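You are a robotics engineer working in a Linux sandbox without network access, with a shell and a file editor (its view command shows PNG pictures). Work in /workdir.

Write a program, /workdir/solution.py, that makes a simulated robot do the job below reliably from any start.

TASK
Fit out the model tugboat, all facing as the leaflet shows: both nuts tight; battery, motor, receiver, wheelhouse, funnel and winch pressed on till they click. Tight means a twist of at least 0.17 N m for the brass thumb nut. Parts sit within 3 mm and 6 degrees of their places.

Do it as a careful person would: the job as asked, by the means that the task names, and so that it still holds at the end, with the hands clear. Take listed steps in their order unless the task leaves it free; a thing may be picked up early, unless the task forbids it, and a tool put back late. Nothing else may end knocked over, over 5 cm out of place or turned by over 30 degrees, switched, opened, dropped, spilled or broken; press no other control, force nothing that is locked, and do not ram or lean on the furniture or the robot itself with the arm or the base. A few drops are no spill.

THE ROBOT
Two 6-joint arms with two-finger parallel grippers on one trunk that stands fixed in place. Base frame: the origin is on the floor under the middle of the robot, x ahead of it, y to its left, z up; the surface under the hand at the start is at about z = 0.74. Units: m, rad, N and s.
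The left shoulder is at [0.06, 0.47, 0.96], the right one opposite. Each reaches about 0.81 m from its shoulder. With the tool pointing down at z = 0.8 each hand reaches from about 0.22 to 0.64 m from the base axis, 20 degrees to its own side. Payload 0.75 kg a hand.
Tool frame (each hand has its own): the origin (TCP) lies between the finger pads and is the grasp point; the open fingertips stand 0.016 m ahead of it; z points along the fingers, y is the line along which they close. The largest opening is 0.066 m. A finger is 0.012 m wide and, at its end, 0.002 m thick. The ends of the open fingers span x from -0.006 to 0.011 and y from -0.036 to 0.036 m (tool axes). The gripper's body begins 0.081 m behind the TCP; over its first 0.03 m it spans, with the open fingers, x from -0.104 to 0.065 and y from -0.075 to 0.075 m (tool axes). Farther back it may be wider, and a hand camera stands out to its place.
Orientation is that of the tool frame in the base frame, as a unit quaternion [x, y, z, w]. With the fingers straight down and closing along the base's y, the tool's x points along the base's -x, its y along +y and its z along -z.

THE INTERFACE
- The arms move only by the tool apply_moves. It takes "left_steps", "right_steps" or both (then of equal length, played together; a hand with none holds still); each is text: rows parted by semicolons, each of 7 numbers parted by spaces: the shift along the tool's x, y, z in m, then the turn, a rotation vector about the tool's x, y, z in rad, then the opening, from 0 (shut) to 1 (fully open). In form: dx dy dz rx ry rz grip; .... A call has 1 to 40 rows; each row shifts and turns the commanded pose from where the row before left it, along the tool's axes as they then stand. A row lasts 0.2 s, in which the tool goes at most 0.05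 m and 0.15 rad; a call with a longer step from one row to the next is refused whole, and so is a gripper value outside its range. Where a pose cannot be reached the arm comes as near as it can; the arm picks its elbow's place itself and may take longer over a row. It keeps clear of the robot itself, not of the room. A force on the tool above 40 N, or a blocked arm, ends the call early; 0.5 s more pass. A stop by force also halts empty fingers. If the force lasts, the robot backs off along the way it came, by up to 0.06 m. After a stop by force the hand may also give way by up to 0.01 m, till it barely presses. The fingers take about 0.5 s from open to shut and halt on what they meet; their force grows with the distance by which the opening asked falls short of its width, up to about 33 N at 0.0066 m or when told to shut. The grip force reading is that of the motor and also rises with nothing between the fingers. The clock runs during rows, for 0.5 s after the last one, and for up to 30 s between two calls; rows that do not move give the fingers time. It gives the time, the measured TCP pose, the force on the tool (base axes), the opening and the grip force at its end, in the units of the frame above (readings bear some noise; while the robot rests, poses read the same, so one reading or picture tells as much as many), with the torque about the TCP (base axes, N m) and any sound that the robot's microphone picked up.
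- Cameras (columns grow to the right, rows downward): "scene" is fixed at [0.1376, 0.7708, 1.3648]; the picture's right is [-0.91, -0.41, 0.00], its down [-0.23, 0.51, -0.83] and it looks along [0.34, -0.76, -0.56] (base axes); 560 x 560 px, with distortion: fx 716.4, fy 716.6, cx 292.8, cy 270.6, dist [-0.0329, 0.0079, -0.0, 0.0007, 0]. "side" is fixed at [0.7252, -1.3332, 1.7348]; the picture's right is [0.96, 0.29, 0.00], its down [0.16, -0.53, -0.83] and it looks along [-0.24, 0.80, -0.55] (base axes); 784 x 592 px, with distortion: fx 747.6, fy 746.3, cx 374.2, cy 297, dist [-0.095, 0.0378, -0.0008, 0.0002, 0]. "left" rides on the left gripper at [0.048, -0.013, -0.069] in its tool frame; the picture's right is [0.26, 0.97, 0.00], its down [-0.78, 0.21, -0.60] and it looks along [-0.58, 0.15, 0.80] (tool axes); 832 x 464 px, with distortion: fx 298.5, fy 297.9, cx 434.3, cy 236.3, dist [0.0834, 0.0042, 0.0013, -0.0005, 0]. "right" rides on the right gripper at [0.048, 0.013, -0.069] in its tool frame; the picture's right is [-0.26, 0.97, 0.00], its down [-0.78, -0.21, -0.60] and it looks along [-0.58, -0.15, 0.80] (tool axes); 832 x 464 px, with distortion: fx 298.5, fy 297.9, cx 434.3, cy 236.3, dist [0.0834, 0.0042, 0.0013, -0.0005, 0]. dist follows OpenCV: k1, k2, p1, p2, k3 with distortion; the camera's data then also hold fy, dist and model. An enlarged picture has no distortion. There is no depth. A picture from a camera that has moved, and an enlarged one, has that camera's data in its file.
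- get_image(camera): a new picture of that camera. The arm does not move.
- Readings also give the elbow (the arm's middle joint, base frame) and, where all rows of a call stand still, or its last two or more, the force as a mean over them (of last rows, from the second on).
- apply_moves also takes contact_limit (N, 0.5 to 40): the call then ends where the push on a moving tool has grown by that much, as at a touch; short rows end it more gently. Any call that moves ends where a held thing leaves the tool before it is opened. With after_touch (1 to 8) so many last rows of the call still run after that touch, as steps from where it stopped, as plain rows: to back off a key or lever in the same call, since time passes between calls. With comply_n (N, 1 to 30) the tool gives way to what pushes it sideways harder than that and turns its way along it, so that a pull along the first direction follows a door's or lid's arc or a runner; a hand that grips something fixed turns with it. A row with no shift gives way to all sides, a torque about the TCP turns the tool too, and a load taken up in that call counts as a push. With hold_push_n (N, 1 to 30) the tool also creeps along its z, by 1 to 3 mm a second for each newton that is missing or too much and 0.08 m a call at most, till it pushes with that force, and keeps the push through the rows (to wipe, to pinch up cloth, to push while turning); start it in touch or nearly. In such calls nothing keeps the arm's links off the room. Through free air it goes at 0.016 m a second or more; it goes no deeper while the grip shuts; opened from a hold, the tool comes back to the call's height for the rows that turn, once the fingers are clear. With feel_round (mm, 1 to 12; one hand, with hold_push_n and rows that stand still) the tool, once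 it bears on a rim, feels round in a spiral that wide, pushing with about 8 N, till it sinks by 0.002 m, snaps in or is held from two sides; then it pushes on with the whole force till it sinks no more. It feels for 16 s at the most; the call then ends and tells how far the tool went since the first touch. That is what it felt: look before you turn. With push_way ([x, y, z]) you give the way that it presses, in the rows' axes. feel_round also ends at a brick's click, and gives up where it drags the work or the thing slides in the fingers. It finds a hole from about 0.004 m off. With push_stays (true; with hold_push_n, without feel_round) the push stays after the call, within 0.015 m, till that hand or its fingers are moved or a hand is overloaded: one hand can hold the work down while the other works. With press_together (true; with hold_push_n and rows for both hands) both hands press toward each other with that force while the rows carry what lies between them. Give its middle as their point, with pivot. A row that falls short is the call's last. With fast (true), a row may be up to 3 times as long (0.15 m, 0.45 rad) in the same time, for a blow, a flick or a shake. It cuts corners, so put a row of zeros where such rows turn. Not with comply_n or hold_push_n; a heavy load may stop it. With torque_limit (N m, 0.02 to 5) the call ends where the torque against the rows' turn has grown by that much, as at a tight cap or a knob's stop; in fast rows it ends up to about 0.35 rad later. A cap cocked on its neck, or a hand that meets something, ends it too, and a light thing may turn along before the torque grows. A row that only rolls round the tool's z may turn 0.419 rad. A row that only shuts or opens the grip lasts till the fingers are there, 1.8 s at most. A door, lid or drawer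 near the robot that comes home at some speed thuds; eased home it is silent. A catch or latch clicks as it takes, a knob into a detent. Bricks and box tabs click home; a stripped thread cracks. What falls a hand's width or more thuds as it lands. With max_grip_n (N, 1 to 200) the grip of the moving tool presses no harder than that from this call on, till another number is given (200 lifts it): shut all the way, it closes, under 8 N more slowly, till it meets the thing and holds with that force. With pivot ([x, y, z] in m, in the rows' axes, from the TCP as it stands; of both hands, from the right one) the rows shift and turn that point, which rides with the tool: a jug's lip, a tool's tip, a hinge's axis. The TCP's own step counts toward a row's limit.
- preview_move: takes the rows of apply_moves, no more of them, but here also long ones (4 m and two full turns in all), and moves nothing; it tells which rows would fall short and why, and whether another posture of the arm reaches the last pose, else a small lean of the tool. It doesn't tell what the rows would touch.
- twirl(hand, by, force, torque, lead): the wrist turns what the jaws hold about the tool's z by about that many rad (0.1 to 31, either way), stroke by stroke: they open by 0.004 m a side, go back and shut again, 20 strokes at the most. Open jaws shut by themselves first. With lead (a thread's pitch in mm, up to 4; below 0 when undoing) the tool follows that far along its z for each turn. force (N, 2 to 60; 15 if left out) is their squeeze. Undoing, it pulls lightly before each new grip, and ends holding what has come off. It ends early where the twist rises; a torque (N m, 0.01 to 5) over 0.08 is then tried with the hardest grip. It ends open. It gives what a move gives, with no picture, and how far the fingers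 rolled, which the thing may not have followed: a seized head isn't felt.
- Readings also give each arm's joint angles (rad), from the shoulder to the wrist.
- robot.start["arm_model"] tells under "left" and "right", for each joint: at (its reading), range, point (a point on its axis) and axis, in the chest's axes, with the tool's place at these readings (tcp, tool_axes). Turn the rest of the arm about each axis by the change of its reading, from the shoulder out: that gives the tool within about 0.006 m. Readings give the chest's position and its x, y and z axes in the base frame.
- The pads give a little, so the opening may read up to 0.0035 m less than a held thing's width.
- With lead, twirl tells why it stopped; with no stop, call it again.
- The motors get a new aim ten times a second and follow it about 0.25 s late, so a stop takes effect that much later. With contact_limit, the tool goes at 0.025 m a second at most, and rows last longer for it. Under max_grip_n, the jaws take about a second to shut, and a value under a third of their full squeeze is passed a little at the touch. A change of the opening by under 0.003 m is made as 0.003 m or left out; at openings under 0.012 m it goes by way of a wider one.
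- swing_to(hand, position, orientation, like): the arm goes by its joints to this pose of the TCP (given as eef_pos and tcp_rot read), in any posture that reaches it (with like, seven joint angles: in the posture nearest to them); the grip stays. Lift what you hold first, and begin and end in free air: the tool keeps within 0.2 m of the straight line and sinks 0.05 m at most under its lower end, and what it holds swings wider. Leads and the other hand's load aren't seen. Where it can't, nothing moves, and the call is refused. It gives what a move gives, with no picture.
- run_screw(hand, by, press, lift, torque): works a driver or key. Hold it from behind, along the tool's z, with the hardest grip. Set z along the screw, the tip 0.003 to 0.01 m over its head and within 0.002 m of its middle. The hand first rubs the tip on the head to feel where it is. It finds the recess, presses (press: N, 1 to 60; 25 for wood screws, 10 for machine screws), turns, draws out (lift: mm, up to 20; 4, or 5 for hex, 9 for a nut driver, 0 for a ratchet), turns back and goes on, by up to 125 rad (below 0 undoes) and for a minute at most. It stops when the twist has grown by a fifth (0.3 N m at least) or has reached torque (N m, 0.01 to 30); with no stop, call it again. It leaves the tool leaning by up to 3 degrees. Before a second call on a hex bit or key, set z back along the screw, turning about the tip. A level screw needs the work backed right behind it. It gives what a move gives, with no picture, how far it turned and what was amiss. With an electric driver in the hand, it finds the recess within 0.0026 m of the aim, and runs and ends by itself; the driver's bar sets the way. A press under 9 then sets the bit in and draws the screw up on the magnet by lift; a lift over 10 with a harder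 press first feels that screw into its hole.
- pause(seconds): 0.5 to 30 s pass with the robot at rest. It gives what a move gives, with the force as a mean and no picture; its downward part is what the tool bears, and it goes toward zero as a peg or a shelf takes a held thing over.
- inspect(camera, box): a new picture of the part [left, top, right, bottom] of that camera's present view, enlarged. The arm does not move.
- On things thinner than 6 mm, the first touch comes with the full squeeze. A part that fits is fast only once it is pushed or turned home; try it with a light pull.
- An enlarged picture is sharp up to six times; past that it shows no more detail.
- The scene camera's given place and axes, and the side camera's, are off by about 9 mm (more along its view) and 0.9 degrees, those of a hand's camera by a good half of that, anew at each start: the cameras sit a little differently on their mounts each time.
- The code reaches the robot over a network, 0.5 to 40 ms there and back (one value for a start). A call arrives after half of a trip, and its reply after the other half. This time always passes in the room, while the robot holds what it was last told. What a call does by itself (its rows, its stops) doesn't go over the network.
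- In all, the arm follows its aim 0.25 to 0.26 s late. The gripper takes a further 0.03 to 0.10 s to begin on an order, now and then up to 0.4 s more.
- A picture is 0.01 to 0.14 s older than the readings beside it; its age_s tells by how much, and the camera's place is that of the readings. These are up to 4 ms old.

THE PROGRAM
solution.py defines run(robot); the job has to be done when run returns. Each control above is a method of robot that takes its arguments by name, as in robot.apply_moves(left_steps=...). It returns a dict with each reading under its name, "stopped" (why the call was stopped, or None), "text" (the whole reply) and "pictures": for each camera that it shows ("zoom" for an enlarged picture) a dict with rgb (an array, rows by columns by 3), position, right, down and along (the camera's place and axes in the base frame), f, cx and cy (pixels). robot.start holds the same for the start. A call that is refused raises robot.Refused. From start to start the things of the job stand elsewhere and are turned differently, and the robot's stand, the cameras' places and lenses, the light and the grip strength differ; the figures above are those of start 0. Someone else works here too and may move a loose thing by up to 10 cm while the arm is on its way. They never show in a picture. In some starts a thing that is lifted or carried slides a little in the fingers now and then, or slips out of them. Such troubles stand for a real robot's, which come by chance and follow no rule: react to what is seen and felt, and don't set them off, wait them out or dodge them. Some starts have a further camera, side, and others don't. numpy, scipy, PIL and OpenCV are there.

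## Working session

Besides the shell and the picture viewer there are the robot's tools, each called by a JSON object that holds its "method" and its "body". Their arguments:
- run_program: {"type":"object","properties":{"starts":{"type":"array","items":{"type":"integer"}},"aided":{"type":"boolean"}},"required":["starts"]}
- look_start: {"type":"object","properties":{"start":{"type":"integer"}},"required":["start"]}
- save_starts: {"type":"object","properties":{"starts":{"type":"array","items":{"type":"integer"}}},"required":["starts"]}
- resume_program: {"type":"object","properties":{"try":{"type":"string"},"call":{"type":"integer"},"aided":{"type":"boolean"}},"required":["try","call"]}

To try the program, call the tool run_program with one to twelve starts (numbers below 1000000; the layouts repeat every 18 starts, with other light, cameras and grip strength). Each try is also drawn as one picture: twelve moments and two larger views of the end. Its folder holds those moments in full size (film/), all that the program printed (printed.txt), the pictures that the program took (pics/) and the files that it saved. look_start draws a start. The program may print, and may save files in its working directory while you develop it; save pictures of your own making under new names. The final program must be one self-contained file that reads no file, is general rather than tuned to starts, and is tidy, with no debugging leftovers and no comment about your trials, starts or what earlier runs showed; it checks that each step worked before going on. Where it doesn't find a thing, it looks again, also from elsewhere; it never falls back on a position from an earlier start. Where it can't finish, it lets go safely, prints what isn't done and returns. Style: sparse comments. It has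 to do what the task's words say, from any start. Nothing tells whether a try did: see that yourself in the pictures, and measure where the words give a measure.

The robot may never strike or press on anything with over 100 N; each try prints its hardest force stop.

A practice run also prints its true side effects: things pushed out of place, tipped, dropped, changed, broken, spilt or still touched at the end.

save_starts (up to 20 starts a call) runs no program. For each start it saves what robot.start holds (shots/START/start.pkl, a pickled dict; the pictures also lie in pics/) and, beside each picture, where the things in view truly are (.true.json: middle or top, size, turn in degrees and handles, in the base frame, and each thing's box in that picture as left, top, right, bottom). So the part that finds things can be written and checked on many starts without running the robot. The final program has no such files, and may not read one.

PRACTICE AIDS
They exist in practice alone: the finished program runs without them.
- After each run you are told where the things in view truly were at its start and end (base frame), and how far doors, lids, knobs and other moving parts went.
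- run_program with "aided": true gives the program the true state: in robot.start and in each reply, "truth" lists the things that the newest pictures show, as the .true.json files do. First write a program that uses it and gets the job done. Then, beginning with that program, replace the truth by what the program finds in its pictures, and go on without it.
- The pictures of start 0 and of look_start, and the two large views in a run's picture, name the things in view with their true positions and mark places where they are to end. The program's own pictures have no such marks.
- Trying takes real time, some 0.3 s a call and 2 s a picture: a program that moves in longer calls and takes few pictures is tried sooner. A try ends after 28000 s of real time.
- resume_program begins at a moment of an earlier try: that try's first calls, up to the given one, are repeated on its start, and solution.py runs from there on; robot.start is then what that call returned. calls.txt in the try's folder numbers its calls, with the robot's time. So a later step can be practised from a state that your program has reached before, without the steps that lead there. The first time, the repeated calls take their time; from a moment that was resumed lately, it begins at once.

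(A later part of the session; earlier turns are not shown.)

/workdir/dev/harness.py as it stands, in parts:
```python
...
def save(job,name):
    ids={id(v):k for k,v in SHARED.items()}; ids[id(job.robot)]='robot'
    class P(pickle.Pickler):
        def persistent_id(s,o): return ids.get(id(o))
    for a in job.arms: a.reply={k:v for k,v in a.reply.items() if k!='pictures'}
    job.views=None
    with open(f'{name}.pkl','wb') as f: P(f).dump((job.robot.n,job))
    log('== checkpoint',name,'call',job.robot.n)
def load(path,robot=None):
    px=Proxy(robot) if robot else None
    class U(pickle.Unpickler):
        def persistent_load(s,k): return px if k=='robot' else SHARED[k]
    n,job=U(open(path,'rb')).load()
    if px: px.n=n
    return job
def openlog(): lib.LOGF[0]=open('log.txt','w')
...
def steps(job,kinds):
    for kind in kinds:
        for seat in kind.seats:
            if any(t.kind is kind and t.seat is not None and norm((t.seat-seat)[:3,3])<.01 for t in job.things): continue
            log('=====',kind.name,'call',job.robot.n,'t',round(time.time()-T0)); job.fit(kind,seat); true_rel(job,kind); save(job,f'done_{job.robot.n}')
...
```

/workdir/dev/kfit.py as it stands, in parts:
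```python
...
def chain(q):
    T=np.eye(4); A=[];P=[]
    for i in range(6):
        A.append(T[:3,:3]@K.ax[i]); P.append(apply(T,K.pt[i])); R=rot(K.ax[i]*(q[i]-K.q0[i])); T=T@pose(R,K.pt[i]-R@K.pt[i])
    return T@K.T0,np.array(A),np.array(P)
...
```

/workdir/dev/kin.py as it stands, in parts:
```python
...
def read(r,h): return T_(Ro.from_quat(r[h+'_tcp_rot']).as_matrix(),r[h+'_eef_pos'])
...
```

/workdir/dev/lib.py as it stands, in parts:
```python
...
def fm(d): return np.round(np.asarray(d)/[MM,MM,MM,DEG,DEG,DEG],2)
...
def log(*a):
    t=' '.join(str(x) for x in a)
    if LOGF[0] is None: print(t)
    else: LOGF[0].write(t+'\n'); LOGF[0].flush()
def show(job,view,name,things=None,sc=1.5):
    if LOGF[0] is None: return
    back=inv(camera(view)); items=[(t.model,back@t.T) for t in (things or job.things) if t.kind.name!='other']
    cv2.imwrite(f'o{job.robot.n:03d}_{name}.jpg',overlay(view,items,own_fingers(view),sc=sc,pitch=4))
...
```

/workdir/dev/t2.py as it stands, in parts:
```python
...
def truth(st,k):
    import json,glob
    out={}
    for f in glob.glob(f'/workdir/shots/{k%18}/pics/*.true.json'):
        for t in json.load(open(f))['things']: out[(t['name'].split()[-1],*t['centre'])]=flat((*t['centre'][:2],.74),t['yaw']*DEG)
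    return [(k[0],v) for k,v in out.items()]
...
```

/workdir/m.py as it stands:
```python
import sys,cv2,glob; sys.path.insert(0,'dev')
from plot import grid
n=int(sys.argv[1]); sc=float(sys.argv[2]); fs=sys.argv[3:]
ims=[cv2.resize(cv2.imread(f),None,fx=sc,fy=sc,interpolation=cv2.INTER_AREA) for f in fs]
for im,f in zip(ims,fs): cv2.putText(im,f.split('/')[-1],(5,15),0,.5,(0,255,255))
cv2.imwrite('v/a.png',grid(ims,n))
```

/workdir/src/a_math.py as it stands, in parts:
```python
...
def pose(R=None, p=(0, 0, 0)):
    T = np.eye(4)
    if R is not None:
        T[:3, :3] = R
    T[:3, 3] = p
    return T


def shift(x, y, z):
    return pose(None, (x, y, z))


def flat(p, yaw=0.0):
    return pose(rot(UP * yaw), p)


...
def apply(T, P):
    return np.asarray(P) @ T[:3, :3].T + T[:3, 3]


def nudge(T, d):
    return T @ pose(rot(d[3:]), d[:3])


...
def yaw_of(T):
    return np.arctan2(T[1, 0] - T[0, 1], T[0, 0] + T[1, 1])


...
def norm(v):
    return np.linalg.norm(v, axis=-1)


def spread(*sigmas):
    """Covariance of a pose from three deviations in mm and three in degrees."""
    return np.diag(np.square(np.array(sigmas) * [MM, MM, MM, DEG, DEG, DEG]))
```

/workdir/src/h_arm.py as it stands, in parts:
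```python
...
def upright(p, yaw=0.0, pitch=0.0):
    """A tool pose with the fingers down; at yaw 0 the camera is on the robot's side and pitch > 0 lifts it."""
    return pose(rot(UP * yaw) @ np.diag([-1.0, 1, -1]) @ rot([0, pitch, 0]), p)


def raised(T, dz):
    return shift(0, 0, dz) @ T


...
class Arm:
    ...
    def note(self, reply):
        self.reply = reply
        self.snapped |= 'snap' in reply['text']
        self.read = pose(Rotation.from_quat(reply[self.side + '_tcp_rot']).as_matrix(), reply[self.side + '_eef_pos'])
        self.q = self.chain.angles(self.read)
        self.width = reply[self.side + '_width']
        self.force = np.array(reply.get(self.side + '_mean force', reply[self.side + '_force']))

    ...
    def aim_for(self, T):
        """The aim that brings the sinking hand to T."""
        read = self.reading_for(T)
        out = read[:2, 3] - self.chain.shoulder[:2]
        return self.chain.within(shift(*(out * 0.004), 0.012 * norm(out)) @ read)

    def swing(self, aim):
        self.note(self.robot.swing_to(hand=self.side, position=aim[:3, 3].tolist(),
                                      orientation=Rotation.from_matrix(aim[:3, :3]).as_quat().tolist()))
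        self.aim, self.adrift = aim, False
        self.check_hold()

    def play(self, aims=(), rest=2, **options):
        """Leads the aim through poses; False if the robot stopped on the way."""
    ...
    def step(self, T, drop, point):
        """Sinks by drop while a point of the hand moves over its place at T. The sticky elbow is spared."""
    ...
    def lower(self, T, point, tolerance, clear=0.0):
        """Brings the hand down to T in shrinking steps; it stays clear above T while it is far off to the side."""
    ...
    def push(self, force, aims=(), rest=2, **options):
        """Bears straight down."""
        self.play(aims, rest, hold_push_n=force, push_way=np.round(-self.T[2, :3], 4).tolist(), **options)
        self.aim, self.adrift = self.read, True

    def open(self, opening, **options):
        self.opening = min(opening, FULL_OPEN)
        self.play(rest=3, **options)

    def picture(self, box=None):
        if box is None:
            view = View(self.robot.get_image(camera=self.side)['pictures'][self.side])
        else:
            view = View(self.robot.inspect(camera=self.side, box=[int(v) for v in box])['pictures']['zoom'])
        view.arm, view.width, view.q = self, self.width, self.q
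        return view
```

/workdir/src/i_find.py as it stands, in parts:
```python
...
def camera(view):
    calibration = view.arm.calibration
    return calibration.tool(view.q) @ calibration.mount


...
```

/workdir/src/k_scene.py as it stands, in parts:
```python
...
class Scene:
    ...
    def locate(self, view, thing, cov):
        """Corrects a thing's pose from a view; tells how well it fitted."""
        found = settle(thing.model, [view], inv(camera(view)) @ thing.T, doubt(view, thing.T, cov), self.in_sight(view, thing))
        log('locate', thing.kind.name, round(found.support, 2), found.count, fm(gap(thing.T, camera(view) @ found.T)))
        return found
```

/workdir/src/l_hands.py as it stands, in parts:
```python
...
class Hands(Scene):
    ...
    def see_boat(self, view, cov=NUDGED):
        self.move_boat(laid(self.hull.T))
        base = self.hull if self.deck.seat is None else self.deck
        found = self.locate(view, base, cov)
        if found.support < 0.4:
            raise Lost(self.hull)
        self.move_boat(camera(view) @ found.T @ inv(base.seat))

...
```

```bash
cd /workdir; cat > solution.py <<'EOF'
import sys; sys.path.insert(0,'/workdir/dev')
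from harness import *
class Stop(Exception): pass
def run(robot):
    openlog(); job=load('/workdir/runs/024_start9/done_274.pkl',robot)
    def insert(arm,seat):
        kind, goal = arm.held.kind, job.hull.T @ seat
        arm.lower(raised(goal, kind.depth + 2 * MM) @ inv(arm.grip), arm.grip, 0.6 * MM)
        log('at',fm(gap(goal, arm.held.T)), arm.force)
        arm.push(3, rest=5)
        log('at',fm(gap(goal, arm.held.T)), arm.force); show(job,arm.picture(),'nut',[arm.held,job.deck]); job.now=(arm.held,seat,arm); save(job,'nut')
        for i in range(4):
            r=job.robot.twirl(hand=arm.side,by=6.28,force=15,torque=.25,lead=1.0); arm.note(r); log(r['text'])
            log('at',fm(gap(goal, arm.T@arm.grip)), arm.force,arm.width); v=arm.picture(); t=arm.held; t.T=raised(goal,.008); f=job.locate(v,t,spread(1.5,1.5,3,2,2,.1)); t.T=camera(v)@f.T; log('nut',fm(gap(goal,t.T))); show(job,v,'tw',[t,job.deck])
        raise Stop
    job.insert=insert
    try: steps(job,KINDS[:7])
    except Stop: pass
EOF
```

```text
(no output)
```

{"method": "resume_program", "body": {"try": "024_start9", "call": 274, "aided": true}}

```text
start 9: the program crashed; ended at 621 s after 33 calls; force stops 1, the hardest at 40 N; side effects: tg nut1 is still touched; tg nut1 does not stay where it was left; picture: runs/027_start9/film.png
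truly, at the start (base frame, m): open tugboat hull middle [0.47, -0.06, 0.788], turned -91.0 degrees; green tugboat deck middle [0.296, -0.069, 0.754], turned -88.0 degrees; blue rudder servo middle [0.283, -0.298, 0.754], turned 17.0 degrees; ballast bar middle [0.449, -0.301, 0.748], turned 49.0 degrees; ballast bar middle [0.349, -0.351, 0.748], turned 159.0 degrees; yellow battery pack middle [0.372, 0.206, 0.754], turned 106.0 degrees; drive motor middle [0.463, 0.168, 0.755], turned -158.0 degrees; red radio receiver middle [0.272, 0.192, 0.748], turned -170.0 degrees; brass thumb nut middle [0.454, -0.404, 0.748], turned 151.0 degrees; brass thumb nut middle [0.6, -0.292, 0.748], turned -151.0 degrees; white wheelhouse middle [0.598, 0.023, 0.762], turned -84.0 degrees; orange funnel middle [0.286, -0.411, 0.761], turned 67.0 degrees; towing winch middle [0.621, -0.137, 0.753], turned -159.0 degrees; capstan drum middle [0.443, -0.49, 0.778], turned -90.0 degrees; planked capstan base middle [0.453, -0.65, 0.798], turned -90.0 degrees
truly, at the end (base frame, m): open tugboat hull middle [0.386, -0.069, 0.788], turned -92.0 degrees; green tugboat deck middle [0.387, -0.068, 0.836], turned -92.0 degrees; blue rudder servo middle [0.403, -0.169, 0.792], turned -92.0 degrees; ballast bar middle [0.421, -0.047, 0.786], turned 88.0 degrees; ballast bar middle [0.353, -0.044, 0.786], turned -92.0 degrees; yellow battery pack middle [0.387, -0.037, 0.793], turned -92.0 degrees; drive motor middle [0.385, -0.117, 0.793], turned -92.0 degrees; red radio receiver middle [0.389, 0.017, 0.786], turned 88.0 degrees; brass thumb nut middle [0.454, -0.404, 0.748], turned 151.0 degrees; brass thumb nut middle [0.39, 0.048, 0.861], turned 12.0 degrees; white wheelhouse middle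 [0.598, 0.023, 0.762], turned -84.0 degrees; orange funnel middle [0.286, -0.411, 0.761], turned 67.0 degrees; towing winch middle [0.621, -0.137, 0.753], turned -159.0 degrees; capstan drum middle [0.443, -0.49, 0.778], turned -90.0 degrees; brass crown nut middle [0.313, -0.68, 0.748], turned 90.0 degrees; planked capstan base middle [0.453, -0.65, 0.798], turned -90.0 degrees
Traceback (most recent call last):
  File "solution.py", line 17, in run
    try: steps(job,KINDS[:7])
         ~~~~~^^^^^^^^^^^^^^^
  File "/workdir/dev/harness.py", line 68, in steps
    log('=====',kind.name,'call',job.robot.n,'t',round(time.time()-T0)); job.fit(kind,seat); true_rel(job,kind); save(job,f'done_{job.robot.n}')
                                                                         ~~~~~~~^^^^^^^^^^^
  File "/workdir/src/m_job.py", line 116, in fit
    self.advance(thing, seat)
    ~~~~~~~~~~~~^^^^^^^^^^^^^
  File "/workdir/src/m_job.py", line 82, in advance
    checkpoint(self, 'over', thing, seat, arm)
    ~~~~~~~~~~^^^^^^^^^^^^^^^^^^^^^^^^^^^^^^^^
  File "/workdir/dev/lib.py", line 62, in checkpoint
    def checkpoint(*a): CHECK[0](*a)
                        ~~~~~~~~^^^^
  File "/workdir/dev/harness.py", line 52, in _cp
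    job.now=(thing,seat,arm); save(job,f'{name}_{job.robot.n}')
                              ~~~~^^^^^^^^^^^^^^^^^^^^^^^^^^^^^
  File "/workdir/dev/harness.py", line 35, in save
    with open(f'{name}.pkl','wb') as f: P(f).dump((job.robot.n,job))
                                        ~~~~~~~~~^^^^^^^^^^^^^^^^^^^
AttributeError: Can't get local object 'run.<locals>.insert'
```

```bash
cd /workdir; cut -c1-200 runs/027_start9/log.txt; sed -i 's/def insert(arm,seat):/def insert(job,arm,seat):/; s/job.insert=insert/Job.insert=insert/' solution.py
```

```text
===== thumb nut call 274 t 327
plan thumb nut right w 25 tilt 10 skew 0 cost 0.2 4.4
likeness thumb nut 0.71
locate thumb nut 0.59 59 [ 1.53 -1.4  -0.18  0.01 -0.   -0.08]
   lower [ 1.3  0.2 39.8] [-0.1 -0.5 -0.1] 0.0
   lower [ 0.6  0.3 16.7] [ 0.5 -0.6 -0.1] -1.2
   lower [ 0.2 -0.5  6.7] [ 0.1 -0.5 -0.2] -1.9
   lower [-0.1 -0.8  2. ] [ 0.2 -0.6  0.2] -2.9
   lower [-0.1 -0.8  0.7] [ 0.2 -0.4 -0. ] -2.4
shut 0.0239 0.025 [-0.19  0.71 -0.29  0.12 -0.27  0.09]
held thumb nut 0.35 71 [ 0.06  0.15 -0.05 -0.    0.    0.04] slid 0.45 69 [ 0.81 -0.18 -1.33  0.13 -0.72 -0.29]
onward 15.8 4.4
   lower [ 0.4 -0.7 24.3] [ 0.1 -0.7  0.1] 0.0
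   lower [-0.6  0.2 11.1] [ 0.3 -0.3  0. ] 0.1
   lower [-0.5  0.2  4.9] [ 0.4 -0.4 -0.1] 0.1
   lower [0.1 0.  1.6] [ 0.  -0.1 -0.2] -0.5
   lower [ 0.2 -0.2  0.2] [-0.  -0.1  0.2] -0.5
set [-0.69  0.68 -0.18  0.    0.15 -0.65] [-0.36 -0.37  2.14]
plan thumb nut left w 25 tilt 0 skew 0 cost 0.0 0.3
likeness thumb nut 0.76
locate thumb nut 0.57 59 [-0.53 -0.04 -0.26  0.01 -0.    0.19]
   lower [-2.2 -2.5 37.1] [-0.8  0.1 -0.1] 0.0
   lower [-2.4 -0.7 17.9] [-0.9  0.2  0.3] 1.2
   lower [0.1 0.3 8. ] [-0.5  0.1  0.3] 1.1
   lower [ 0.9 -0.1  3.6] [ 0.2  0.5 -0.1] 1.2
   lower [1.5 0.9 0.8] [ 0.1  0.1 -0.1] 1.6
shut 0.0239 0.025 [-1.5   1.03 -0.6   0.07  0.14 -0.08]
held thumb nut 0.49 69 [ 0.3   0.11 -0.03  0.02  0.02 -0.01] slid 0.55 65 [ 1.1   0.28 -1.29  1.05 -0.24 -0.05]
onward 0.3 inf
held thumb nut 0.63 70 [ 0.49  0.12  0.   -0.01 -0.08 -0.02] slid 0.64 72 [ 0.84  0.21 -0.16  0.22 -1.36 -0.26]
locate deck 0.88 459 [-2.01 -0.1   1.01 -0.08 -0.29 -0.1 ]
```

{"method": "resume_program", "body": {"try": "024_start9", "call": 274, "aided": true}}

```text
start 9: the program ran to its end; ended at 791 s after 48 calls; force stops 0; side effects: none; picture: runs/028_start9/film.png
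truly, at the start (base frame, m): open tugboat hull middle [0.47, -0.06, 0.788], turned -91.0 degrees; green tugboat deck middle [0.296, -0.069, 0.754], turned -88.0 degrees; blue rudder servo middle [0.283, -0.298, 0.754], turned 17.0 degrees; ballast bar middle [0.449, -0.301, 0.748], turned 49.0 degrees; ballast bar middle [0.349, -0.351, 0.748], turned 159.0 degrees; yellow battery pack middle [0.372, 0.206, 0.754], turned 106.0 degrees; drive motor middle [0.463, 0.168, 0.755], turned -158.0 degrees; red radio receiver middle [0.272, 0.192, 0.748], turned -170.0 degrees; brass thumb nut middle [0.454, -0.404, 0.748], turned 151.0 degrees; brass thumb nut middle [0.6, -0.292, 0.748], turned -151.0 degrees; white wheelhouse middle [0.598, 0.023, 0.762], turned -84.0 degrees; orange funnel middle [0.286, -0.411, 0.761], turned 67.0 degrees; towing winch middle [0.621, -0.137, 0.753], turned -159.0 degrees; capstan drum middle [0.443, -0.49, 0.778], turned -90.0 degrees; planked capstan base middle [0.453, -0.65, 0.798], turned -90.0 degrees
truly, at the end (base frame, m): open tugboat hull middle [0.383, -0.066, 0.788], turned -90.0 degrees; green tugboat deck middle [0.382, -0.065, 0.836], turned -90.0 degrees; brass thumb nut middle [0.454, -0.404, 0.748], turned 151.0 degrees; brass thumb nut middle [0.384, 0.055, 0.836], turned 26.0 degrees; white wheelhouse middle [0.598, 0.023, 0.762], turned -84.0 degrees; orange funnel middle [0.286, -0.411, 0.761], turned 67.0 degrees; towing winch middle [0.621, -0.137, 0.753], turned -159.0 degrees; capstan drum middle [0.443, -0.49, 0.778], turned -90.0 degrees; brass crown nut middle [0.313, -0.68, 0.748], turned 90.0 degrees; planked capstan base middle [0.453, -0.65, 0.798], turned -90.0 degrees; tugboat leaflet middle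 [0.772, -0.025, 0.873], turned -87.0 degrees
```

```bash
cd /workdir; tail -n +32 runs/028_start9/log.txt | grep -vE "^(left|right|chest|truth)" | cut -c1-420; tail -14 runs/028_start9/calls.txt | cut -c1-150; python3 m.py 3 0.45 runs/028_start9/o*_nut.jpg runs/028_start9/o*_tw.jpg
```

```text
== checkpoint over_307 call 307
   lower [-1.8 -3.8 13.8] [ 0.1 -1.2  0. ] 0.0
   lower [ 0.  -1.3  6.6] [ 0.  -1.3  0.1] 0.3
   lower [ 0.1 -0.5  2.3] [-0.6 -0.9  0.3] -0.3
   lower [-0.7  0.8 -3.9] [-0.5 -0.8 -0.1] -4.4
   lower [-0.7  0.8 -3.9] [-0.5 -0.8 -0.1] -4.4
   lower [-0.6  0.1 -5.4] [-0.6 -0.7  0. ] -5.9
at [ 0.18  0.57  7.62  0.57 -0.65 -0.03] [ 0.46 -0.3  -0.47]
at [-0.32  0.29  5.94  0.33 -0.54  0.05] [-1.13  1.18  3.23]
== checkpoint nut call 314
  #315 twirl {'hand': 'left', 'by': 6.28, 'force': 15, 'torque': 0.25, 'lead': 1.0} | fingers rolled: 6.283 strokes: 4
clock: 661.1
stops so far: 1, the hardest at 40 N
fingers rolled: 6.283
strokes: 4
at [  1.49  -1.66   1.55  -1.19  -0.28 153.21] [ 1.53 -1.95 -0.49] 0.0579
locate thumb nut 0.75 76 [-1.77  0.16 -1.48 -0.26 -0.2  -0.01]
nut [-1.81  0.18  6.52 -0.26 -0.2  -0.01]
  #317 twirl {'hand': 'left', 'by': 6.28, 'force': 15, 'torque': 0.25, 'lead': 1.0} | fingers rolled: 6.283 strokes: 5
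clock: 704.4
stops so far: 1, the hardest at 40 N
fingers rolled: 6.283
strokes: 5
at [ 0.33 -1.82 -2.77 -0.26 -0.6  95.34] [-0.09 -0.31 -0.63] 0.0581
locate thumb nut 0.52 80 [-0.    0.77 -2.05  0.04 -0.02 -0.  ]
nut [-0.05  0.79  5.95  0.04 -0.02 -0.  ]
  #319 twirl {'hand': 'left', 'by': 6.28, 'force': 15, 'torque': 0.25, 'lead': 1.0} | fingers rolled: 6.283 strokes: 3
clock: 762.0
stops so far: 1, the hardest at 40 N
fingers rolled: 6.283
strokes: 3
at [ 0.65  3.06  6.5   0.03 -0.32 95.83] [0.1  0.1  1.32] 0.0658
locate thumb nut 0.54 76 [ 1.35  2.51 -2.48 -0.68  0.08 -0.  ]
nut [ 1.31  2.53  5.52 -0.68  0.08 -0.  ]
  #321 twirl {'hand': 'left', 'by': 6.28, 'force': 15, 'torque': 0.25, 'lead': 1.0} | fingers rolled: 6.283 strokes: 3
clock: 791.5
stops so far: 1, the hardest at 40 N
fingers rolled: 6.283
strokes: 3
at [ 4.39  3.88  1.39 -0.47 -0.88 97.22] [ 1.98 -2.72  0.09] 0.0382
locate thumb nut 0.35 83 [ 2.82  2.24  0.9  -2.47  0.59  0.01]
nut [ 2.77  2.26  8.9  -2.47  0.59  0.01]
309 623.7 s apply_moves
310 624.8 s apply_moves
311 626.0 s apply_moves
312 627.1 s apply_moves
313 628.6 s apply_moves
314 628.6 s get_image
315 661.1 s twirl
316 661.1 s get_image
317 704.4 s twirl
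318 704.4 s get_image
319 762.0 s twirl
320 762.0 s get_image
321 791.5 s twirl
322 791.5 s get_image
```

View /workdir/v/a.png

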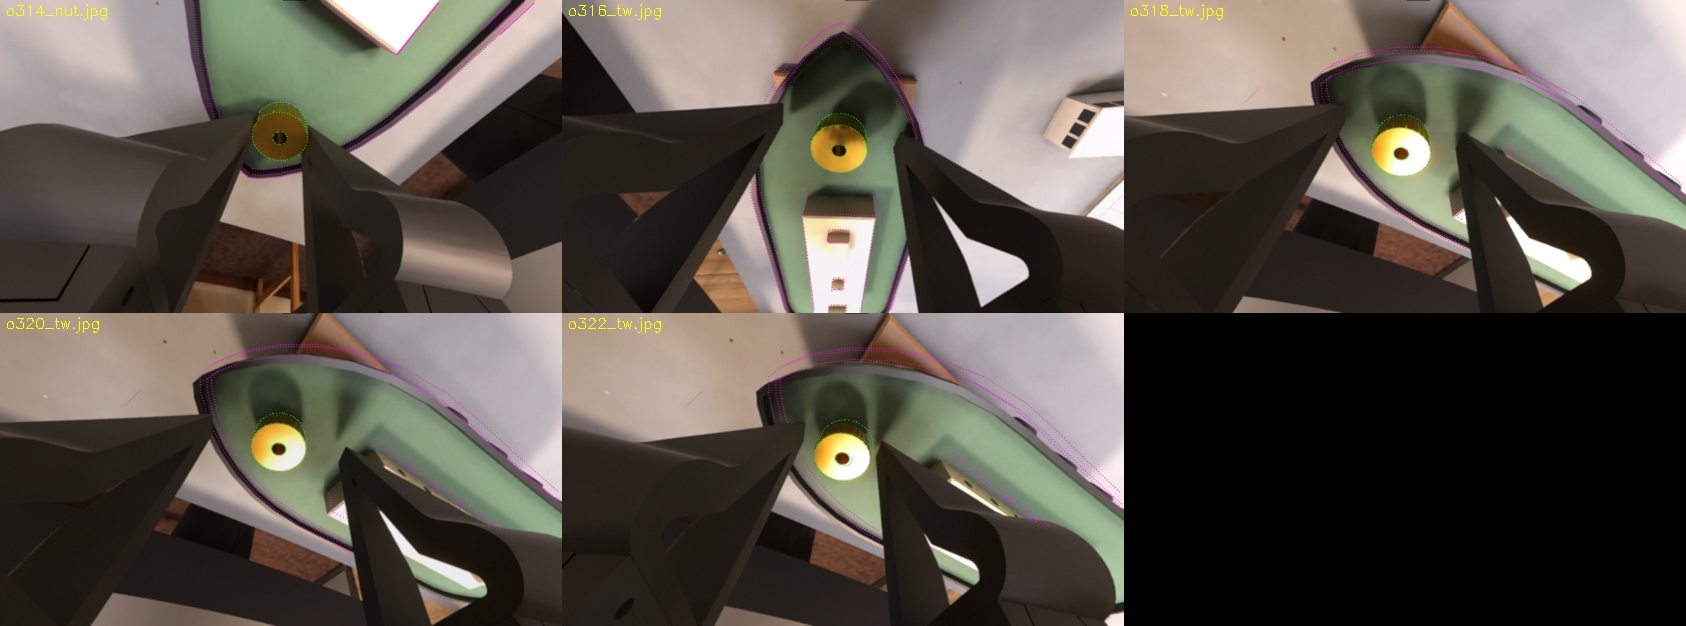

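```bash
cd /workdir; cat > solution.py <<'EOF'
import sys; sys.path.insert(0,'/workdir/dev')
from harness import *
def run(robot):
    openlog(); job=load('/workdir/runs/028_start9/nut.pkl',robot); t,seat,arm=job.now
    log(arm.chain.limits[5], arm.q[5], fm(gap(np.eye(4),arm.grip)))
    def tz(): return round(float(np.dot(arm.reply[arm.side+'_torque'],arm.read[:3,2])),3)
    def st(n): log(n,'q',round(arm.q[5],2),'lag',round(gap(arm.read,arm.aim)[5],3),'tz',tz(),'w',round(arm.width/MM,1),'pos',np.round((arm.T-job.hull.T@seat)[:3,3]/MM,1),np.round(arm.force,1))
    def roll(a,**o):
        n=int(abs(a)/1)+1; return arm.play([nudge(arm.aim,np.r_[0,0,0,0,0,a*(i+1)/n]) for i in range(n)],**o)
    def look(n):
        v=arm.picture(); job.see_boat(v); t.T=raised(job.hull.T@seat,.004); f=job.locate(v,t,spread(.5,.5,3,.5,.5,.1)); t.T=camera(v)@f.T; log('nut',fm(gap(job.hull.T@seat,t.T)),'hull',np.round(job.hull.T[:3,3]/MM,1),round(yaw_of(job.hull.T)/DEG,1)); show(job,v,n,[t,job.deck])
        log('true',[(x['name'],x['foot_top_z'],x['yaw']) for x in (job.robot.truth['things'] if isinstance(job.robot.truth,dict) else job.robot.truth) if 'nut' in x['name'] or 'hull' in x['name']])
    arm.held=None
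    lo,hi=arm.chain.limits[5]+[.2,-.2]
    st('start'); arm.open(.033); st('open'); arm.swing(arm.aim_for(arm.T)); st('swung'); z=.006
    for k in range(11):
        roll(lo-arm.q[5]); st('back'); look('b')
        goal=pose(upright((0,0,0),0)[:3,:3],(job.hull.T@seat)[:3,3]+UP*(z+.021)); goal=goal@flat((0,0,0),gap(goal,arm.T)[5]); 
        for i in range(3):
            e=arm.T[2,3]-goal[2,3]; arm.step(goal,.7*e,np.eye(4)); st(' centre')
            if norm((arm.T-goal)[:3,3])<.001: break
        arm.open(0); st('shut'); ok=True
        while ok and arm.q[5]<hi-.1:
            ok=roll(min(1.4,hi-arm.q[5]),torque_limit=.12); st('  roll')
        if not ok: break
        arm.open(.033); z=max(z-.00085,.001)
    look('t'); save(job,'tight')
    for k in range(8):
        roll(.05); st(' more'); 
        if k%2: look('m')
    arm.open(.033); look('e')
EOF
```

```text
(no output)
```

{"method": "resume_program", "body": {"try": "028_start9", "call": 314, "aided": true}}

```text
start 9: the program ran to its end; ended at 831 s after 103 calls; force stops 0; side effects: none; picture: runs/029_start9/film.png
truly, at the start (base frame, m): open tugboat hull middle [0.47, -0.06, 0.788], turned -91.0 degrees; green tugboat deck middle [0.296, -0.069, 0.754], turned -88.0 degrees; blue rudder servo middle [0.283, -0.298, 0.754], turned 17.0 degrees; ballast bar middle [0.449, -0.301, 0.748], turned 49.0 degrees; ballast bar middle [0.349, -0.351, 0.748], turned 159.0 degrees; yellow battery pack middle [0.372, 0.206, 0.754], turned 106.0 degrees; drive motor middle [0.463, 0.168, 0.755], turned -158.0 degrees; red radio receiver middle [0.272, 0.192, 0.748], turned -170.0 degrees; brass thumb nut middle [0.454, -0.404, 0.748], turned 151.0 degrees; brass thumb nut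 middle [0.6, -0.292, 0.748], turned -151.0 degrees; white wheelhouse middle [0.598, 0.023, 0.762], turned -84.0 degrees; orange funnel middle [0.286, -0.411, 0.761], turned 67.0 degrees; towing winch middle [0.621, -0.137, 0.753], turned -159.0 degrees; capstan drum middle [0.443, -0.49, 0.778], turned -90.0 degrees; planked capstan base middle [0.453, -0.65, 0.798], turned -90.0 degrees
truly, at the end (base frame, m): open tugboat hull middle [0.383, -0.055, 0.788], turned -90.0 degrees; green tugboat deck middle [0.383, -0.054, 0.836], turned -90.0 degrees; brass thumb nut middle [0.454, -0.404, 0.748], turned 151.0 degrees; brass thumb nut middle [0.383, 0.066, 0.834], turned -11.0 degrees; white wheelhouse middle [0.598, 0.023, 0.762], turned -84.0 degrees; orange funnel middle [0.286, -0.411, 0.761], turned 67.0 degrees; towing winch middle [0.621, -0.137, 0.753], turned -159.0 degrees; capstan drum middle [0.443, -0.49, 0.778], turned -90.0 degrees; brass crown nut middle [0.313, -0.68, 0.748], turned 90.0 degrees; planked capstan base middle [0.453, -0.65, 0.798], turned -90.0 degrees; tugboat leaflet middle [0.772, -0.025, 0.873], turned -87.0 degrees
```

```bash
cd /workdir; grep -v centre runs/029_start9/log.txt | grep -v locate | cut -c1-170 | awk 'NR<34 || NR>75'
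```

```text
[-3.0552396  3.0534204] -2.7835878012395674 [   3.43    0.01   20.78    0.1  -179.99   -0.09]
start q -2.78 lag 0.0 tz -0.028 w 23.9 pos [-0.8  3.  26.7] [-1.1  1.2  3.2]
open q -2.78 lag -0.0 tz -0.006 w 32.9 pos [ 0.3  1.4 25.1] [ 0.1 -0.3  3. ]
swung q -2.78 lag -0.002 tz 0.003 w 32.9 pos [-1.   3.2 23.6] [-2.8  3.9  0.2]
back q -2.86 lag 0.001 tz 0.009 w 32.9 pos [-0.5  3.  23.6] [-0.  -0.2  0.5]
nut [-0.03  0.52  5.51 -0.03 -0.07 -0.  ] hull [381.6 -72.2 741.2] -91.7
true [('open tugboat hull', [0.74, 0.836], -92.0), ('brass thumb nut', [0.74, 0.756], 151.0), ('brass thumb nut', [0.832, 0.848], 11.0), ('brass crown nut', [0.74, 0.757]
shut q -2.87 lag 0.006 tz -0.018 w 23.8 pos [ 0.5 -1.3 26.9] [-1.7  3.   0.1]
  roll q -1.48 lag 0.009 tz -0.046 w 23.8 pos [ 0.7 -1.4 26.7] [-1.4  1.8  4.2]
  roll q -0.07 lag 0.009 tz -0.048 w 23.8 pos [ 0.6 -1.4 26.5] [-1.3  1.4  0.4]
  roll q 1.32 lag 0.014 tz -0.034 w 23.7 pos [ 0.6 -1.6 26.1] [-1.6  2.   0.1]
  roll q 2.73 lag 0.009 tz -0.017 w 23.7 pos [ 0.6 -1.6 25.9] [-1.5  2.2  0.7]
  roll q 2.85 lag 0.008 tz 0.017 w 23.7 pos [ 0.6 -1.6 25.9] [-0.6  1.3  0.3]
back q -2.84 lag -0.006 tz 0.043 w 32.7 pos [ 0.5 -2.4 26.5] [-1.   1.5 -0.1]
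nut [-0.22  0.39  4.96 -0.04 -0.09 -0.01] hull [381.3 -72.2 741.4] -92.0
true [('open tugboat hull', [0.74, 0.836], -92.0), ('brass thumb nut', [0.74, 0.756], 151.0), ('brass thumb nut', [0.831, 0.847], 42.0), ('brass crown nut', [0.74, 0.757]
shut q -2.84 lag -0.003 tz -0.002 w 23.4 pos [-0.7  0.2 24.8] [ 1.5 -2.4  0.1]
  roll q -1.45 lag 0.007 tz -0.015 w 23.4 pos [-0.5  0.1 24.7] [ 0.1 -0.1  0.1]
  roll q -0.05 lag 0.005 tz -0.06 w 23.4 pos [-2.2 -1.7 24.6] [ 2.  -4.1 -0. ]
  roll q 1.35 lag 0.001 tz -0.059 w 23.5 pos [-4.1 -1.3 24.4] [-1.7 -0.4  0.3]
  roll q 2.75 lag 0.005 tz -0.033 w 23.5 pos [-3.5  0.4 24.4] [-2.7  1.9 -0. ]
  roll q 2.85 lag 0.005 tz -0.027 w 23.4 pos [-3.3  0.5 24.3] [-1.4  0.7  1.9]
back q -2.85 lag -0.002 tz 0.033 w 33.4 pos [-0.3  2.7 23.8] [ 0.2  0.3 -0.4]
nut [-0.26  0.48  4.1  -0.09 -0.09 -0.01] hull [380.6 -70.6 741.2] -91.4
true [('open tugboat hull', [0.74, 0.836], -91.0), ('brass thumb nut', [0.74, 0.756], 151.0), ('brass thumb nut', [0.83, 0.846], 76.0), ('brass crown nut', [0.74, 0.757],
shut q -2.85 lag 0.001 tz -0.002 w 23.6 pos [-0.7  0.5 21.9] [ 2.8 -3.4  0. ]
  roll q -1.46 lag 0.005 tz -0.008 w 23.6 pos [-1.7  0.5 22. ] [ 1.3 -2.  -0.5]
  roll q -0.06 lag 0.005 tz -0.018 w 23.6 pos [-5.4 -1.4 22.2] [ 0.3 -2.1 -1.3]
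  roll q 1.34 lag 0.005 tz -0.06 w 23.6 pos [-4.2 -0.1 22.1] [ 0.1 -0.2  0.3]
  roll q 2.74 lag 0.011 tz -0.068 w 23.6 pos [-0.7  3.3 22. ] [-0.6  1.6 -0.2]
  roll q 2.85 lag 0.018 tz -0.032 w 23.6 pos [-0.5  3.4 21.9] [-0.2  0.8  0. ]
back q -2.85 lag 0.0 tz 0.016 w 33.6 pos [-0.4 -0.4 24.4] [ 1.9 -2.2  0.1]
nut [-0.28  0.47  3.27 -0.08 -0.12 -0.01] hull [381.  -66.8 741. ] -91.8
nut [-0.4   0.44  1.84 -0.   -0.04 -0.01] hull [377.6 -58.6 740.2] -90.6
true [('open tugboat hull', [0.74, 0.836], -90.0), ('brass thumb nut', [0.74, 0.756], 151.0), ('brass thumb nut', [0.826, 0.842], -10.0), ('brass crown nut', [0.74, 0.757
 more q 1.09 lag 0.053 tz -0.262 w 23.5 pos [-1.2 -2.4 20.7] [-0.2 -0.6  0. ]
 more q 1.14 lag 0.052 tz -0.267 w 23.6 pos [-1.4 -2.5 20.7] [-0.3 -0.3  0.6]
nut [-0.27  0.48  1.93 -0.   -0.06 -0.01] hull [377.6 -58.6 740.3] -90.6
true [('open tugboat hull', [0.74, 0.836], -90.0), ('brass thumb nut', [0.74, 0.756], 151.0), ('brass thumb nut', [0.826, 0.842], -11.0), ('brass crown nut', [0.74, 0.757
 more q 1.19 lag 0.048 tz -0.222 w 23.6 pos [-1.8 -2.5 20.2] [-1.2  0.2 -0.2]
 more q 1.25 lag 0.044 tz -0.168 w 23.6 pos [-2.2 -2.7 20.2] [-0.4 -0.7  1.2]
nut [-0.31  0.48  1.89 -0.06 -0.06 -0.01] hull [377.6 -58.4 740. ] -90.5
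true [('open tugboat hull', [0.74, 0.836], -90.0), ('brass thumb nut', [0.74, 0.756], 151.0), ('brass thumb nut', [0.826, 0.842], -11.0), ('brass crown nut', [0.74, 0.757
nut [-0.38  0.63  1.38 -0.03 -0.11 -0.01] hull [377.5 -58.4 740. ] -90.5
true [('open tugboat hull', [0.74, 0.836], -90.0), ('brass thumb nut', [0.74, 0.756], 151.0), ('brass thumb nut', [0.826, 0.842], -11.0), ('brass crown nut', [0.74, 0.757
```

```bash
cd /workdir; grep -v centre runs/029_start9/log.txt | grep -v locate | sed -e "s/true .*thumb nut', \(\[0.8[0-9]*, 0.8[0-9]*\], [-0-9.]*\).*/   true \1/" | cut -c1-250 | awk 'NR>=34 && NR<=76'; grep -B1 -A3 -m1 "centre" runs/029_start9/log.txt | cut -c1-150; tail -22 runs/029_start9/log.txt | grep -E "more|#"; python3 m.py 2 0.6 $(ls runs/029_start9/o*_t.jpg runs/029_start9/o*_e.jpg)
```

```text
   true [0.829, 0.845], 110.0
shut q -2.85 lag 0.004 tz 0.016 w 23.9 pos [-0.1  1.1 22.4] [ 3.  -3.8 -0.3]
  roll q -1.45 lag 0.005 tz -0.016 w 23.9 pos [-0.6  0.6 22.5] [ 2.7 -3.6 -0. ]
  roll q -0.06 lag 0.005 tz -0.039 w 23.8 pos [-4.9 -1.2 22.1] [ 1.1 -4.  -0.1]
  roll q 1.35 lag 0.001 tz -0.01 w 23.8 pos [-5.9 -0.5 22.2] [-0.  -1.4 -1.1]
  roll q 2.74 lag 0.017 tz -0.033 w 23.8 pos [-1.4  3.5 22.1] [ 0.1 -0.2 -0.2]
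  roll q 2.86 lag 0.015 tz -0.053 w 23.8 pos [-1.2  3.8 22.1] [-0.4  0.8  0.1]
back q -2.85 lag 0.002 tz 0.01 w 32.8 pos [-0.3  0.7 26. ] [ 1.2 -1.  -0.6]
nut [-0.21  0.49  2.32 -0.07 -0.05 -0.01] hull [381.3 -63.4 741.3] -91.9
   true [0.828, 0.844], 145.0
shut q -2.84 lag 0.004 tz -0.016 w 23.8 pos [-0.4 -0.4 23.6] [ 2.  -3.4  1.1]
  roll q -1.45 lag 0.009 tz -0.062 w 23.8 pos [ 1.  -0.8 23.4] [ 4.5 -6.6 -0.2]
  roll q -0.06 lag 0.013 tz -0.007 w 23.8 pos [-2.2 -1.3 23.3] [ 1.9 -3.9 -0. ]
  roll q 1.35 lag 0.009 tz -0.03 w 23.8 pos [-2.8 -1.1 23.1] [-1.2 -0.2  0.2]
  roll q 2.75 lag 0.007 tz -0.033 w 23.7 pos [-2.6 -0.2 22.9] [-0.3 -0.9  0.4]
  roll q 2.85 lag 0.01 tz -0.031 w 23.7 pos [-2.6 -0.1 22.9] [ 0.4 -1.4  0.1]
back q -2.85 lag 0.004 tz -0.022 w 32.7 pos [ 0.5  1.1 24.7] [ 0.5 -0.6 -0.3]
nut [-0.38  0.57  1.47 -0.08 -0.08 -0.01] hull [380.4 -62.2 741.3] -91.5
   true [0.827, 0.843], 177.0
shut q -2.85 lag 0.014 tz -0.015 w 23.6 pos [-0.2  0.4 21. ] [ 2.6 -2.7 -0.1]
  roll q -1.46 lag 0.02 tz -0.071 w 23.6 pos [-0.7  0.3 21. ] [ 2.7 -3.3 -0.3]
  roll q -0.06 lag 0.014 tz -0.042 w 23.6 pos [-3.5 -2.  20.6] [ 2.9 -4.6 -0. ]
  roll q 1.35 lag 0.012 tz -0.024 w 23.5 pos [-5.7 -1.9 20.9] [-1.  -0.4  0.2]
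  roll q 2.74 lag 0.021 tz -0.019 w 23.6 pos [-3.9  1.  20.6] [-2.   2.4 -0.1]
  roll q 2.86 lag 0.017 tz -0.033 w 23.6 pos [-3.7  1.2 20.6] [-2.1  2.  -0. ]
back q -2.85 lag 0.009 tz 0.008 w 33.6 pos [-1.8 -1.  22.1] [ 2.2 -3.1 -0.7]
nut [-0.26  0.56  0.72 -0.05 -0.08 -0.01] hull [380.1 -60.8 741.2] -90.8
   true [0.827, 0.843], -149.0
shut q -2.85 lag 0.006 tz 0.046 w 23.6 pos [-0.6  0.4 21. ] [ 2.5 -3.4 -0.2]
  roll q -1.45 lag 0.012 tz -0.054 w 23.6 pos [-0.8  0.3 20.9] [ 0.6 -2.1 -1.4]
  roll q -0.05 lag 0.009 tz -0.063 w 23.6 pos [-3.7 -0.8 20.5] [-0.2 -1.9 -1.9]
  #402 apply_moves {'torque_limit': 0.12} | stopped in row 8 (left hand): the torque grew by the amount asked; the commanded pose is now the measured one
  roll q 0.89 lag 0.0 tz 0.221 w 23.6 pos [-4.1 -0.6 20.8] [-0.1  0.6  0.2]
nut [-0.43  0.46  1.76  0.02  0.01 -0.01] hull [377.7 -58.8 740.4] -90.4
   true [0.826, 0.842], -3.0
== checkpoint tight call 403
 more q 0.89 lag 0.05 tz -0.195 w 23.6 pos [-0.7 -2.2 20.8] [-0.5  0.2  0.1]
 more q 0.94 lag 0.052 tz -0.253 w 23.6 pos [-0.8 -2.2 20.8] [-0.1 -0.5  1.3]
nut [-0.29  0.41  2.04 -0.   -0.02 -0.01] hull [377.9 -58.7 740.1] -90.4
   true [0.826, 0.842], -6.0
 more q 0.99 lag 0.053 tz -0.259 w 23.6 pos [-1.  -2.1 20.9] [-0.7 -0.5  0. ]
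 more q 1.04 lag 0.054 tz -0.288 w 23.6 pos [-1.1 -2.2 20.9] [-1.1 -0.4  0.2]
nut [-0.4   0.44  1.84 -0.   -0.04 -0.01] hull [377.6 -58.6 740.2] -90.6
true [('open tugboat hull', [0.74, 0.836], -92.0), ('brass thumb nut', [0.74, 0.756], 151.0), ('brass thumb nut', [0.832, 0.848], 11.0), ('brass crown
 centre q -2.86 lag 0.001 tz 0.018 w 32.9 pos [ 0.   2.4 24.5] [-1.7  1.8  0.1]
 centre q -2.87 lag 0.004 tz 0.01 w 32.9 pos [-0.7  1.5 24.9] [-1.8  2.2 -0.1]
 centre q -2.87 lag 0.006 tz 0.007 w 32.9 pos [ 0.9 -1.  26.9] [-1.2  1.3  0.1]
shut q -2.87 lag 0.006 tz -0.018 w 23.8 pos [ 0.5 -1.3 26.9] [-1.7  3.   0.1]
 more q 0.99 lag 0.053 tz -0.259 w 23.6 pos [-1.  -2.1 20.9] [-0.7 -0.5  0. ]
 more q 1.04 lag 0.054 tz -0.288 w 23.6 pos [-1.1 -2.2 20.9] [-1.1 -0.4  0.2]
 more q 1.09 lag 0.053 tz -0.262 w 23.5 pos [-1.2 -2.4 20.7] [-0.2 -0.6  0. ]
 more q 1.14 lag 0.052 tz -0.267 w 23.6 pos [-1.4 -2.5 20.7] [-0.3 -0.3  0.6]
 more q 1.19 lag 0.048 tz -0.222 w 23.6 pos [-1.8 -2.5 20.2] [-1.2  0.2 -0.2]
 more q 1.25 lag 0.044 tz -0.168 w 23.6 pos [-2.2 -2.7 20.2] [-0.4 -0.7  1.2]
```

View /workdir/v/a.png

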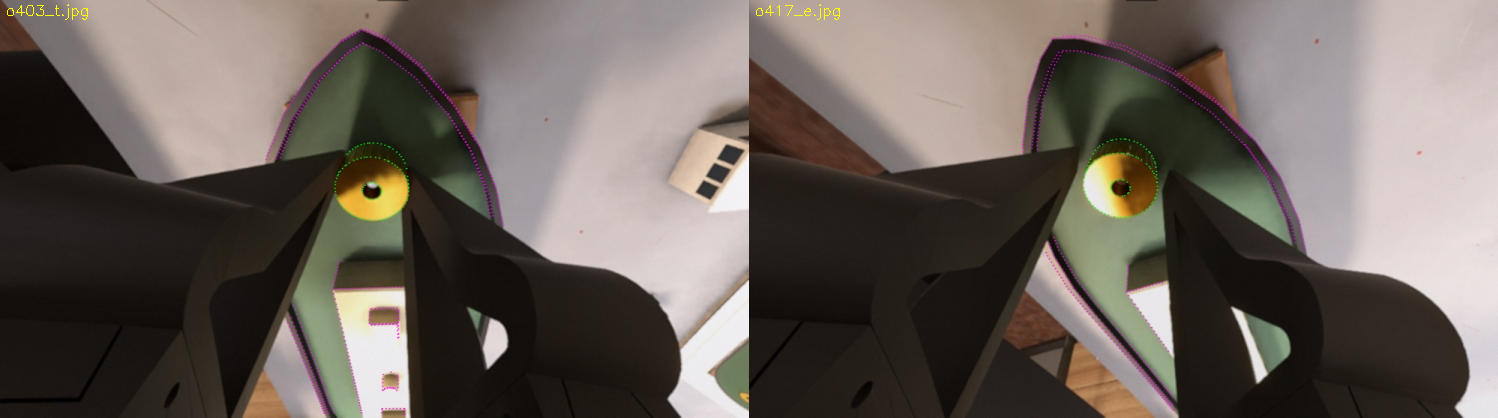

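```bash
cd /workdir; cat > solution.py <<'EOF'
import sys; sys.path.insert(0,'/workdir/dev')
from harness import *
def run(robot):
    openlog(); job=load('/workdir/runs/029_start9/tight.pkl',robot); t,seat,arm=job.now
    def tz(): return round(float(np.dot(arm.reply[arm.side+'_torque'],arm.read[:3,2])),3)
    def yaw():
        job.robot.get_image(camera=arm.side); L=job.robot.truth; L=L['things'] if isinstance(L,dict) else L
        return [x['yaw'] for x in L if ('nut' in x['name'] and x['foot_top_z'][0]>.8) or 'hull' in x['name']]
    def st(n,y=True): log(n,'q',round(arm.q[5]/DEG,1),'lag',round(gap(arm.read,arm.aim)[5],3),'tz',tz(),'w',round(arm.width/MM,1),'g',arm.reply[arm.side+'_grip_force'],'pos',np.round(apply(inv(arm.T),(job.hull.T@seat)[:3,3])/MM,1),yaw() if y else '')
    def roll(a,**o):
        n=int(abs(a)/1)+1; return arm.play([nudge(arm.aim,np.r_[0,0,0,0,0,a*(i+1)/n]) for i in range(n)],**o)
    def regrip(z,x):
        arm.open(.033); roll(.3-arm.q[5]); job.see_boat(arm.picture())
        goal=pose(upright((0,0,0),0)[:3,:3],(job.hull.T@seat)[:3,3]+UP*(z+.016)); goal=goal@flat((0,0,0),gap(goal,arm.T)[5])@shift(-x,0,0)
        for i in range(5):
            e=arm.T[2,3]-goal[2,3]; arm.step(goal,.7*e,np.eye(4))
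            if norm((arm.T-goal)[:3,3])<.001: break
        arm.open(0); st(f'grip {z} {x}')
    arm.open(.033); arm.swing(arm.aim_for(arm.T)); regrip(.007,0)
    roll(-.04); st('undo',0); roll(-.03); st('undo',0); roll(-.03); st('undo',0); roll(-1); st('undo')
    for k in range(12): roll(.1); st(' do',k%2)
    for z,x in((.007,.0025),(.010,0.001),(.003,0.001)):
        regrip(z,x)
        for k in range(3): roll(.08); st(' do',k==2)
    regrip(.007,.001)
    r=job.robot.twirl(hand=arm.side,by=3,force=30,torque=.35,lead=1.0); arm.note(r); st('twirl')
EOF
```

```text
(no output)
```

{"method": "resume_program", "body": {"try": "029_start9", "call": 403, "aided": true}}

```text
start 9: the program ran to its end; ended at 914 s after 89 calls; force stops 0; side effects: none; picture: runs/030_start9/film.png
truly, at the start (base frame, m): open tugboat hull middle [0.47, -0.06, 0.788], turned -91.0 degrees; green tugboat deck middle [0.296, -0.069, 0.754], turned -88.0 degrees; blue rudder servo middle [0.283, -0.298, 0.754], turned 17.0 degrees; ballast bar middle [0.449, -0.301, 0.748], turned 49.0 degrees; ballast bar middle [0.349, -0.351, 0.748], turned 159.0 degrees; yellow battery pack middle [0.372, 0.206, 0.754], turned 106.0 degrees; drive motor middle [0.463, 0.168, 0.755], turned -158.0 degrees; red radio receiver middle [0.272, 0.192, 0.748], turned -170.0 degrees; brass thumb nut middle [0.454, -0.404, 0.748], turned 151.0 degrees; brass thumb nut middle [0.6, -0.292, 0.748], turned -151.0 degrees; white wheelhouse middle [0.598, 0.023, 0.762], turned -84.0 degrees; orange funnel middle [0.286, -0.411, 0.761], turned 67.0 degrees; towing winch middle [0.621, -0.137, 0.753], turned -159.0 degrees; capstan drum middle [0.443, -0.49, 0.778], turned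 -90.0 degrees; planked capstan base middle [0.453, -0.65, 0.798], turned -90.0 degrees
truly, at the end (base frame, m): open tugboat hull middle [0.384, -0.054, 0.788], turned -91.0 degrees; green tugboat deck middle [0.384, -0.053, 0.836], turned -91.0 degrees; brass thumb nut middle [0.454, -0.404, 0.748], turned 151.0 degrees; brass thumb nut middle [0.385, 0.067, 0.834], turned -18.0 degrees; white wheelhouse middle [0.598, 0.023, 0.762], turned -84.0 degrees; orange funnel middle [0.286, -0.411, 0.761], turned 67.0 degrees; towing winch middle [0.621, -0.137, 0.753], turned -159.0 degrees; capstan drum middle [0.443, -0.49, 0.778], turned -90.0 degrees; brass crown nut middle [0.313, -0.68, 0.748], turned 90.0 degrees; planked capstan base middle [0.453, -0.65, 0.798], turned -90.0 degrees; tugboat leaflet middle [0.772, -0.025, 0.873], turned -87.0 degrees
```

```bash
cd /workdir; grep -v locate runs/030_start9/log.txt | cut -c1-250
```

```text
grip 0.007 0 q 17.1 lag -0.001 tz 0.021 w 23.6 g 30.9 pos [ 0.1  0.1 23. ] [-90.0, -3.0]
undo q 16.0 lag -0.022 tz 0.147 w 23.6 g 30.8 pos [ 0.1  0.4 23. ] 
undo q 14.1 lag -0.019 tz 0.137 w 23.6 g 31.4 pos [ 0.1  0.5 23. ] 
undo q 12.4 lag -0.02 tz 0.153 w 23.6 g 31.2 pos [-0.1  0.7 23.1] 
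undo q -45.6 lag -0.007 tz 0.026 w 23.6 g 31.5 pos [-0.5  0.1 23.3] [-90.0, 59.0]
 do q -40.4 lag 0.003 tz -0.042 w 23.6 g 30.7 pos [-0.6  0.1 23.2] 
 do q -34.7 lag 0.004 tz -0.034 w 23.6 g 31.5 pos [-0.5  0.3 23.1] [-90.0, 48.0]
 do q -28.7 lag 0.001 tz 0.006 w 23.6 g 30.9 pos [-0.5  0.4 23.1] 
 do q -23.0 lag 0.001 tz -0.047 w 23.6 g 31.0 pos [-0.5  0.5 23.1] [-90.0, 37.0]
 do q -17.9 lag 0.009 tz -0.085 w 23.6 g 31.1 pos [-0.5  0.4 23.3] 
 do q -11.7 lag 0.003 tz -0.044 w 23.6 g 31.3 pos [-0.5  0.5 23.1] [-90.0, 26.0]
 do q -6.1 lag 0.003 tz -0.064 w 23.6 g 30.6 pos [-1.   1.  23.2] 
 do q -0.6 lag 0.009 tz -0.07 w 23.6 g 31.2 pos [-0.8  1.1 23.2] [-90.0, 15.0]
 do q 5.2 lag 0.007 tz -0.087 w 23.6 g 30.9 pos [-0.7  1.1 23.2] 
 do q 10.6 lag 0.013 tz -0.108 w 23.6 g 30.7 pos [-0.6  1.1 23.2] [-90.0, 3.0]
 do q 16.2 lag 0.017 tz -0.188 w 23.6 g 30.7 pos [-0.5  1.  23.2] 
 do q 21.9 lag 0.017 tz -0.156 w 23.5 g 31.3 pos [-0.9  0.8 23.6] [-90.0, -2.0]
grip 0.007 0.0025 q 17.2 lag 0.004 tz -0.019 w 23.6 g 31.3 pos [ 1.3  0.9 21.9] [-90.0, -2.0]
 do q 20.3 lag 0.031 tz -0.167 w 23.4 g 30.8 pos [ 1.4  1.  22. ] 
 do q 24.9 lag 0.032 tz -0.186 w 23.6 g 31.0 pos [ 1.2  0.7 21.9] 
 do q 29.1 lag 0.04 tz -0.286 w 23.6 g 30.9 pos [ 1.4  0.7 21.9] [-90.0, -7.0]
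grip 0.01 0.001 q 17.3 lag 0.002 tz 0.023 w 23.6 g 31.0 pos [ 0.8  0.  25. ] [-90.0, -8.0]
 do q 20.5 lag 0.026 tz -0.25 w 23.6 g 31.2 pos [ 0.8  0.  25.1] 
 do q 25.2 lag 0.024 tz -0.176 w 23.4 g 31.1 pos [ 0.8 -0.  25.2] 
 do q 29.4 lag 0.033 tz -0.252 w 23.5 g 30.8 pos [ 0.3 -0.4 25.2] [-90.0, -9.0]
grip 0.003 0.001 q 17.3 lag 0.0 tz 0.031 w 23.6 g 30.9 pos [ 3.3 -0.  21.3] [-90.0, -9.0]
 do q 20.2 lag 0.028 tz -0.224 w 23.6 g 30.9 pos [ 3.4 -0.2 21.2] 
 do q 25.2 lag 0.022 tz -0.129 w 23.4 g 31.4 pos [ 3.8 -0.2 21.1] 
 do q 29.5 lag 0.028 tz -0.209 w 23.6 g 31.0 pos [ 4.  -0.1 21.1] [-90.0, -10.0]
grip 0.007 0.001 q 18.5 lag -0.002 tz 0.05 w 23.6 g 31.6 pos [ 0.2  0.  22.1] [-91.0, -10.0]
  #491 twirl {'hand': 'left', 'by': 3, 'force': 30, 'torque': 0.35, 'lead': 1.0} | fingers rolled: 0.454 strokes: 2 stopped: the twist at the wrist rose to the torque asked for
twirl q 64.7 lag -0.804 tz 0.039 w 36.7 g 0.0 pos [-5.9 -1.1 21.7] [-91.0, -18.0]
```

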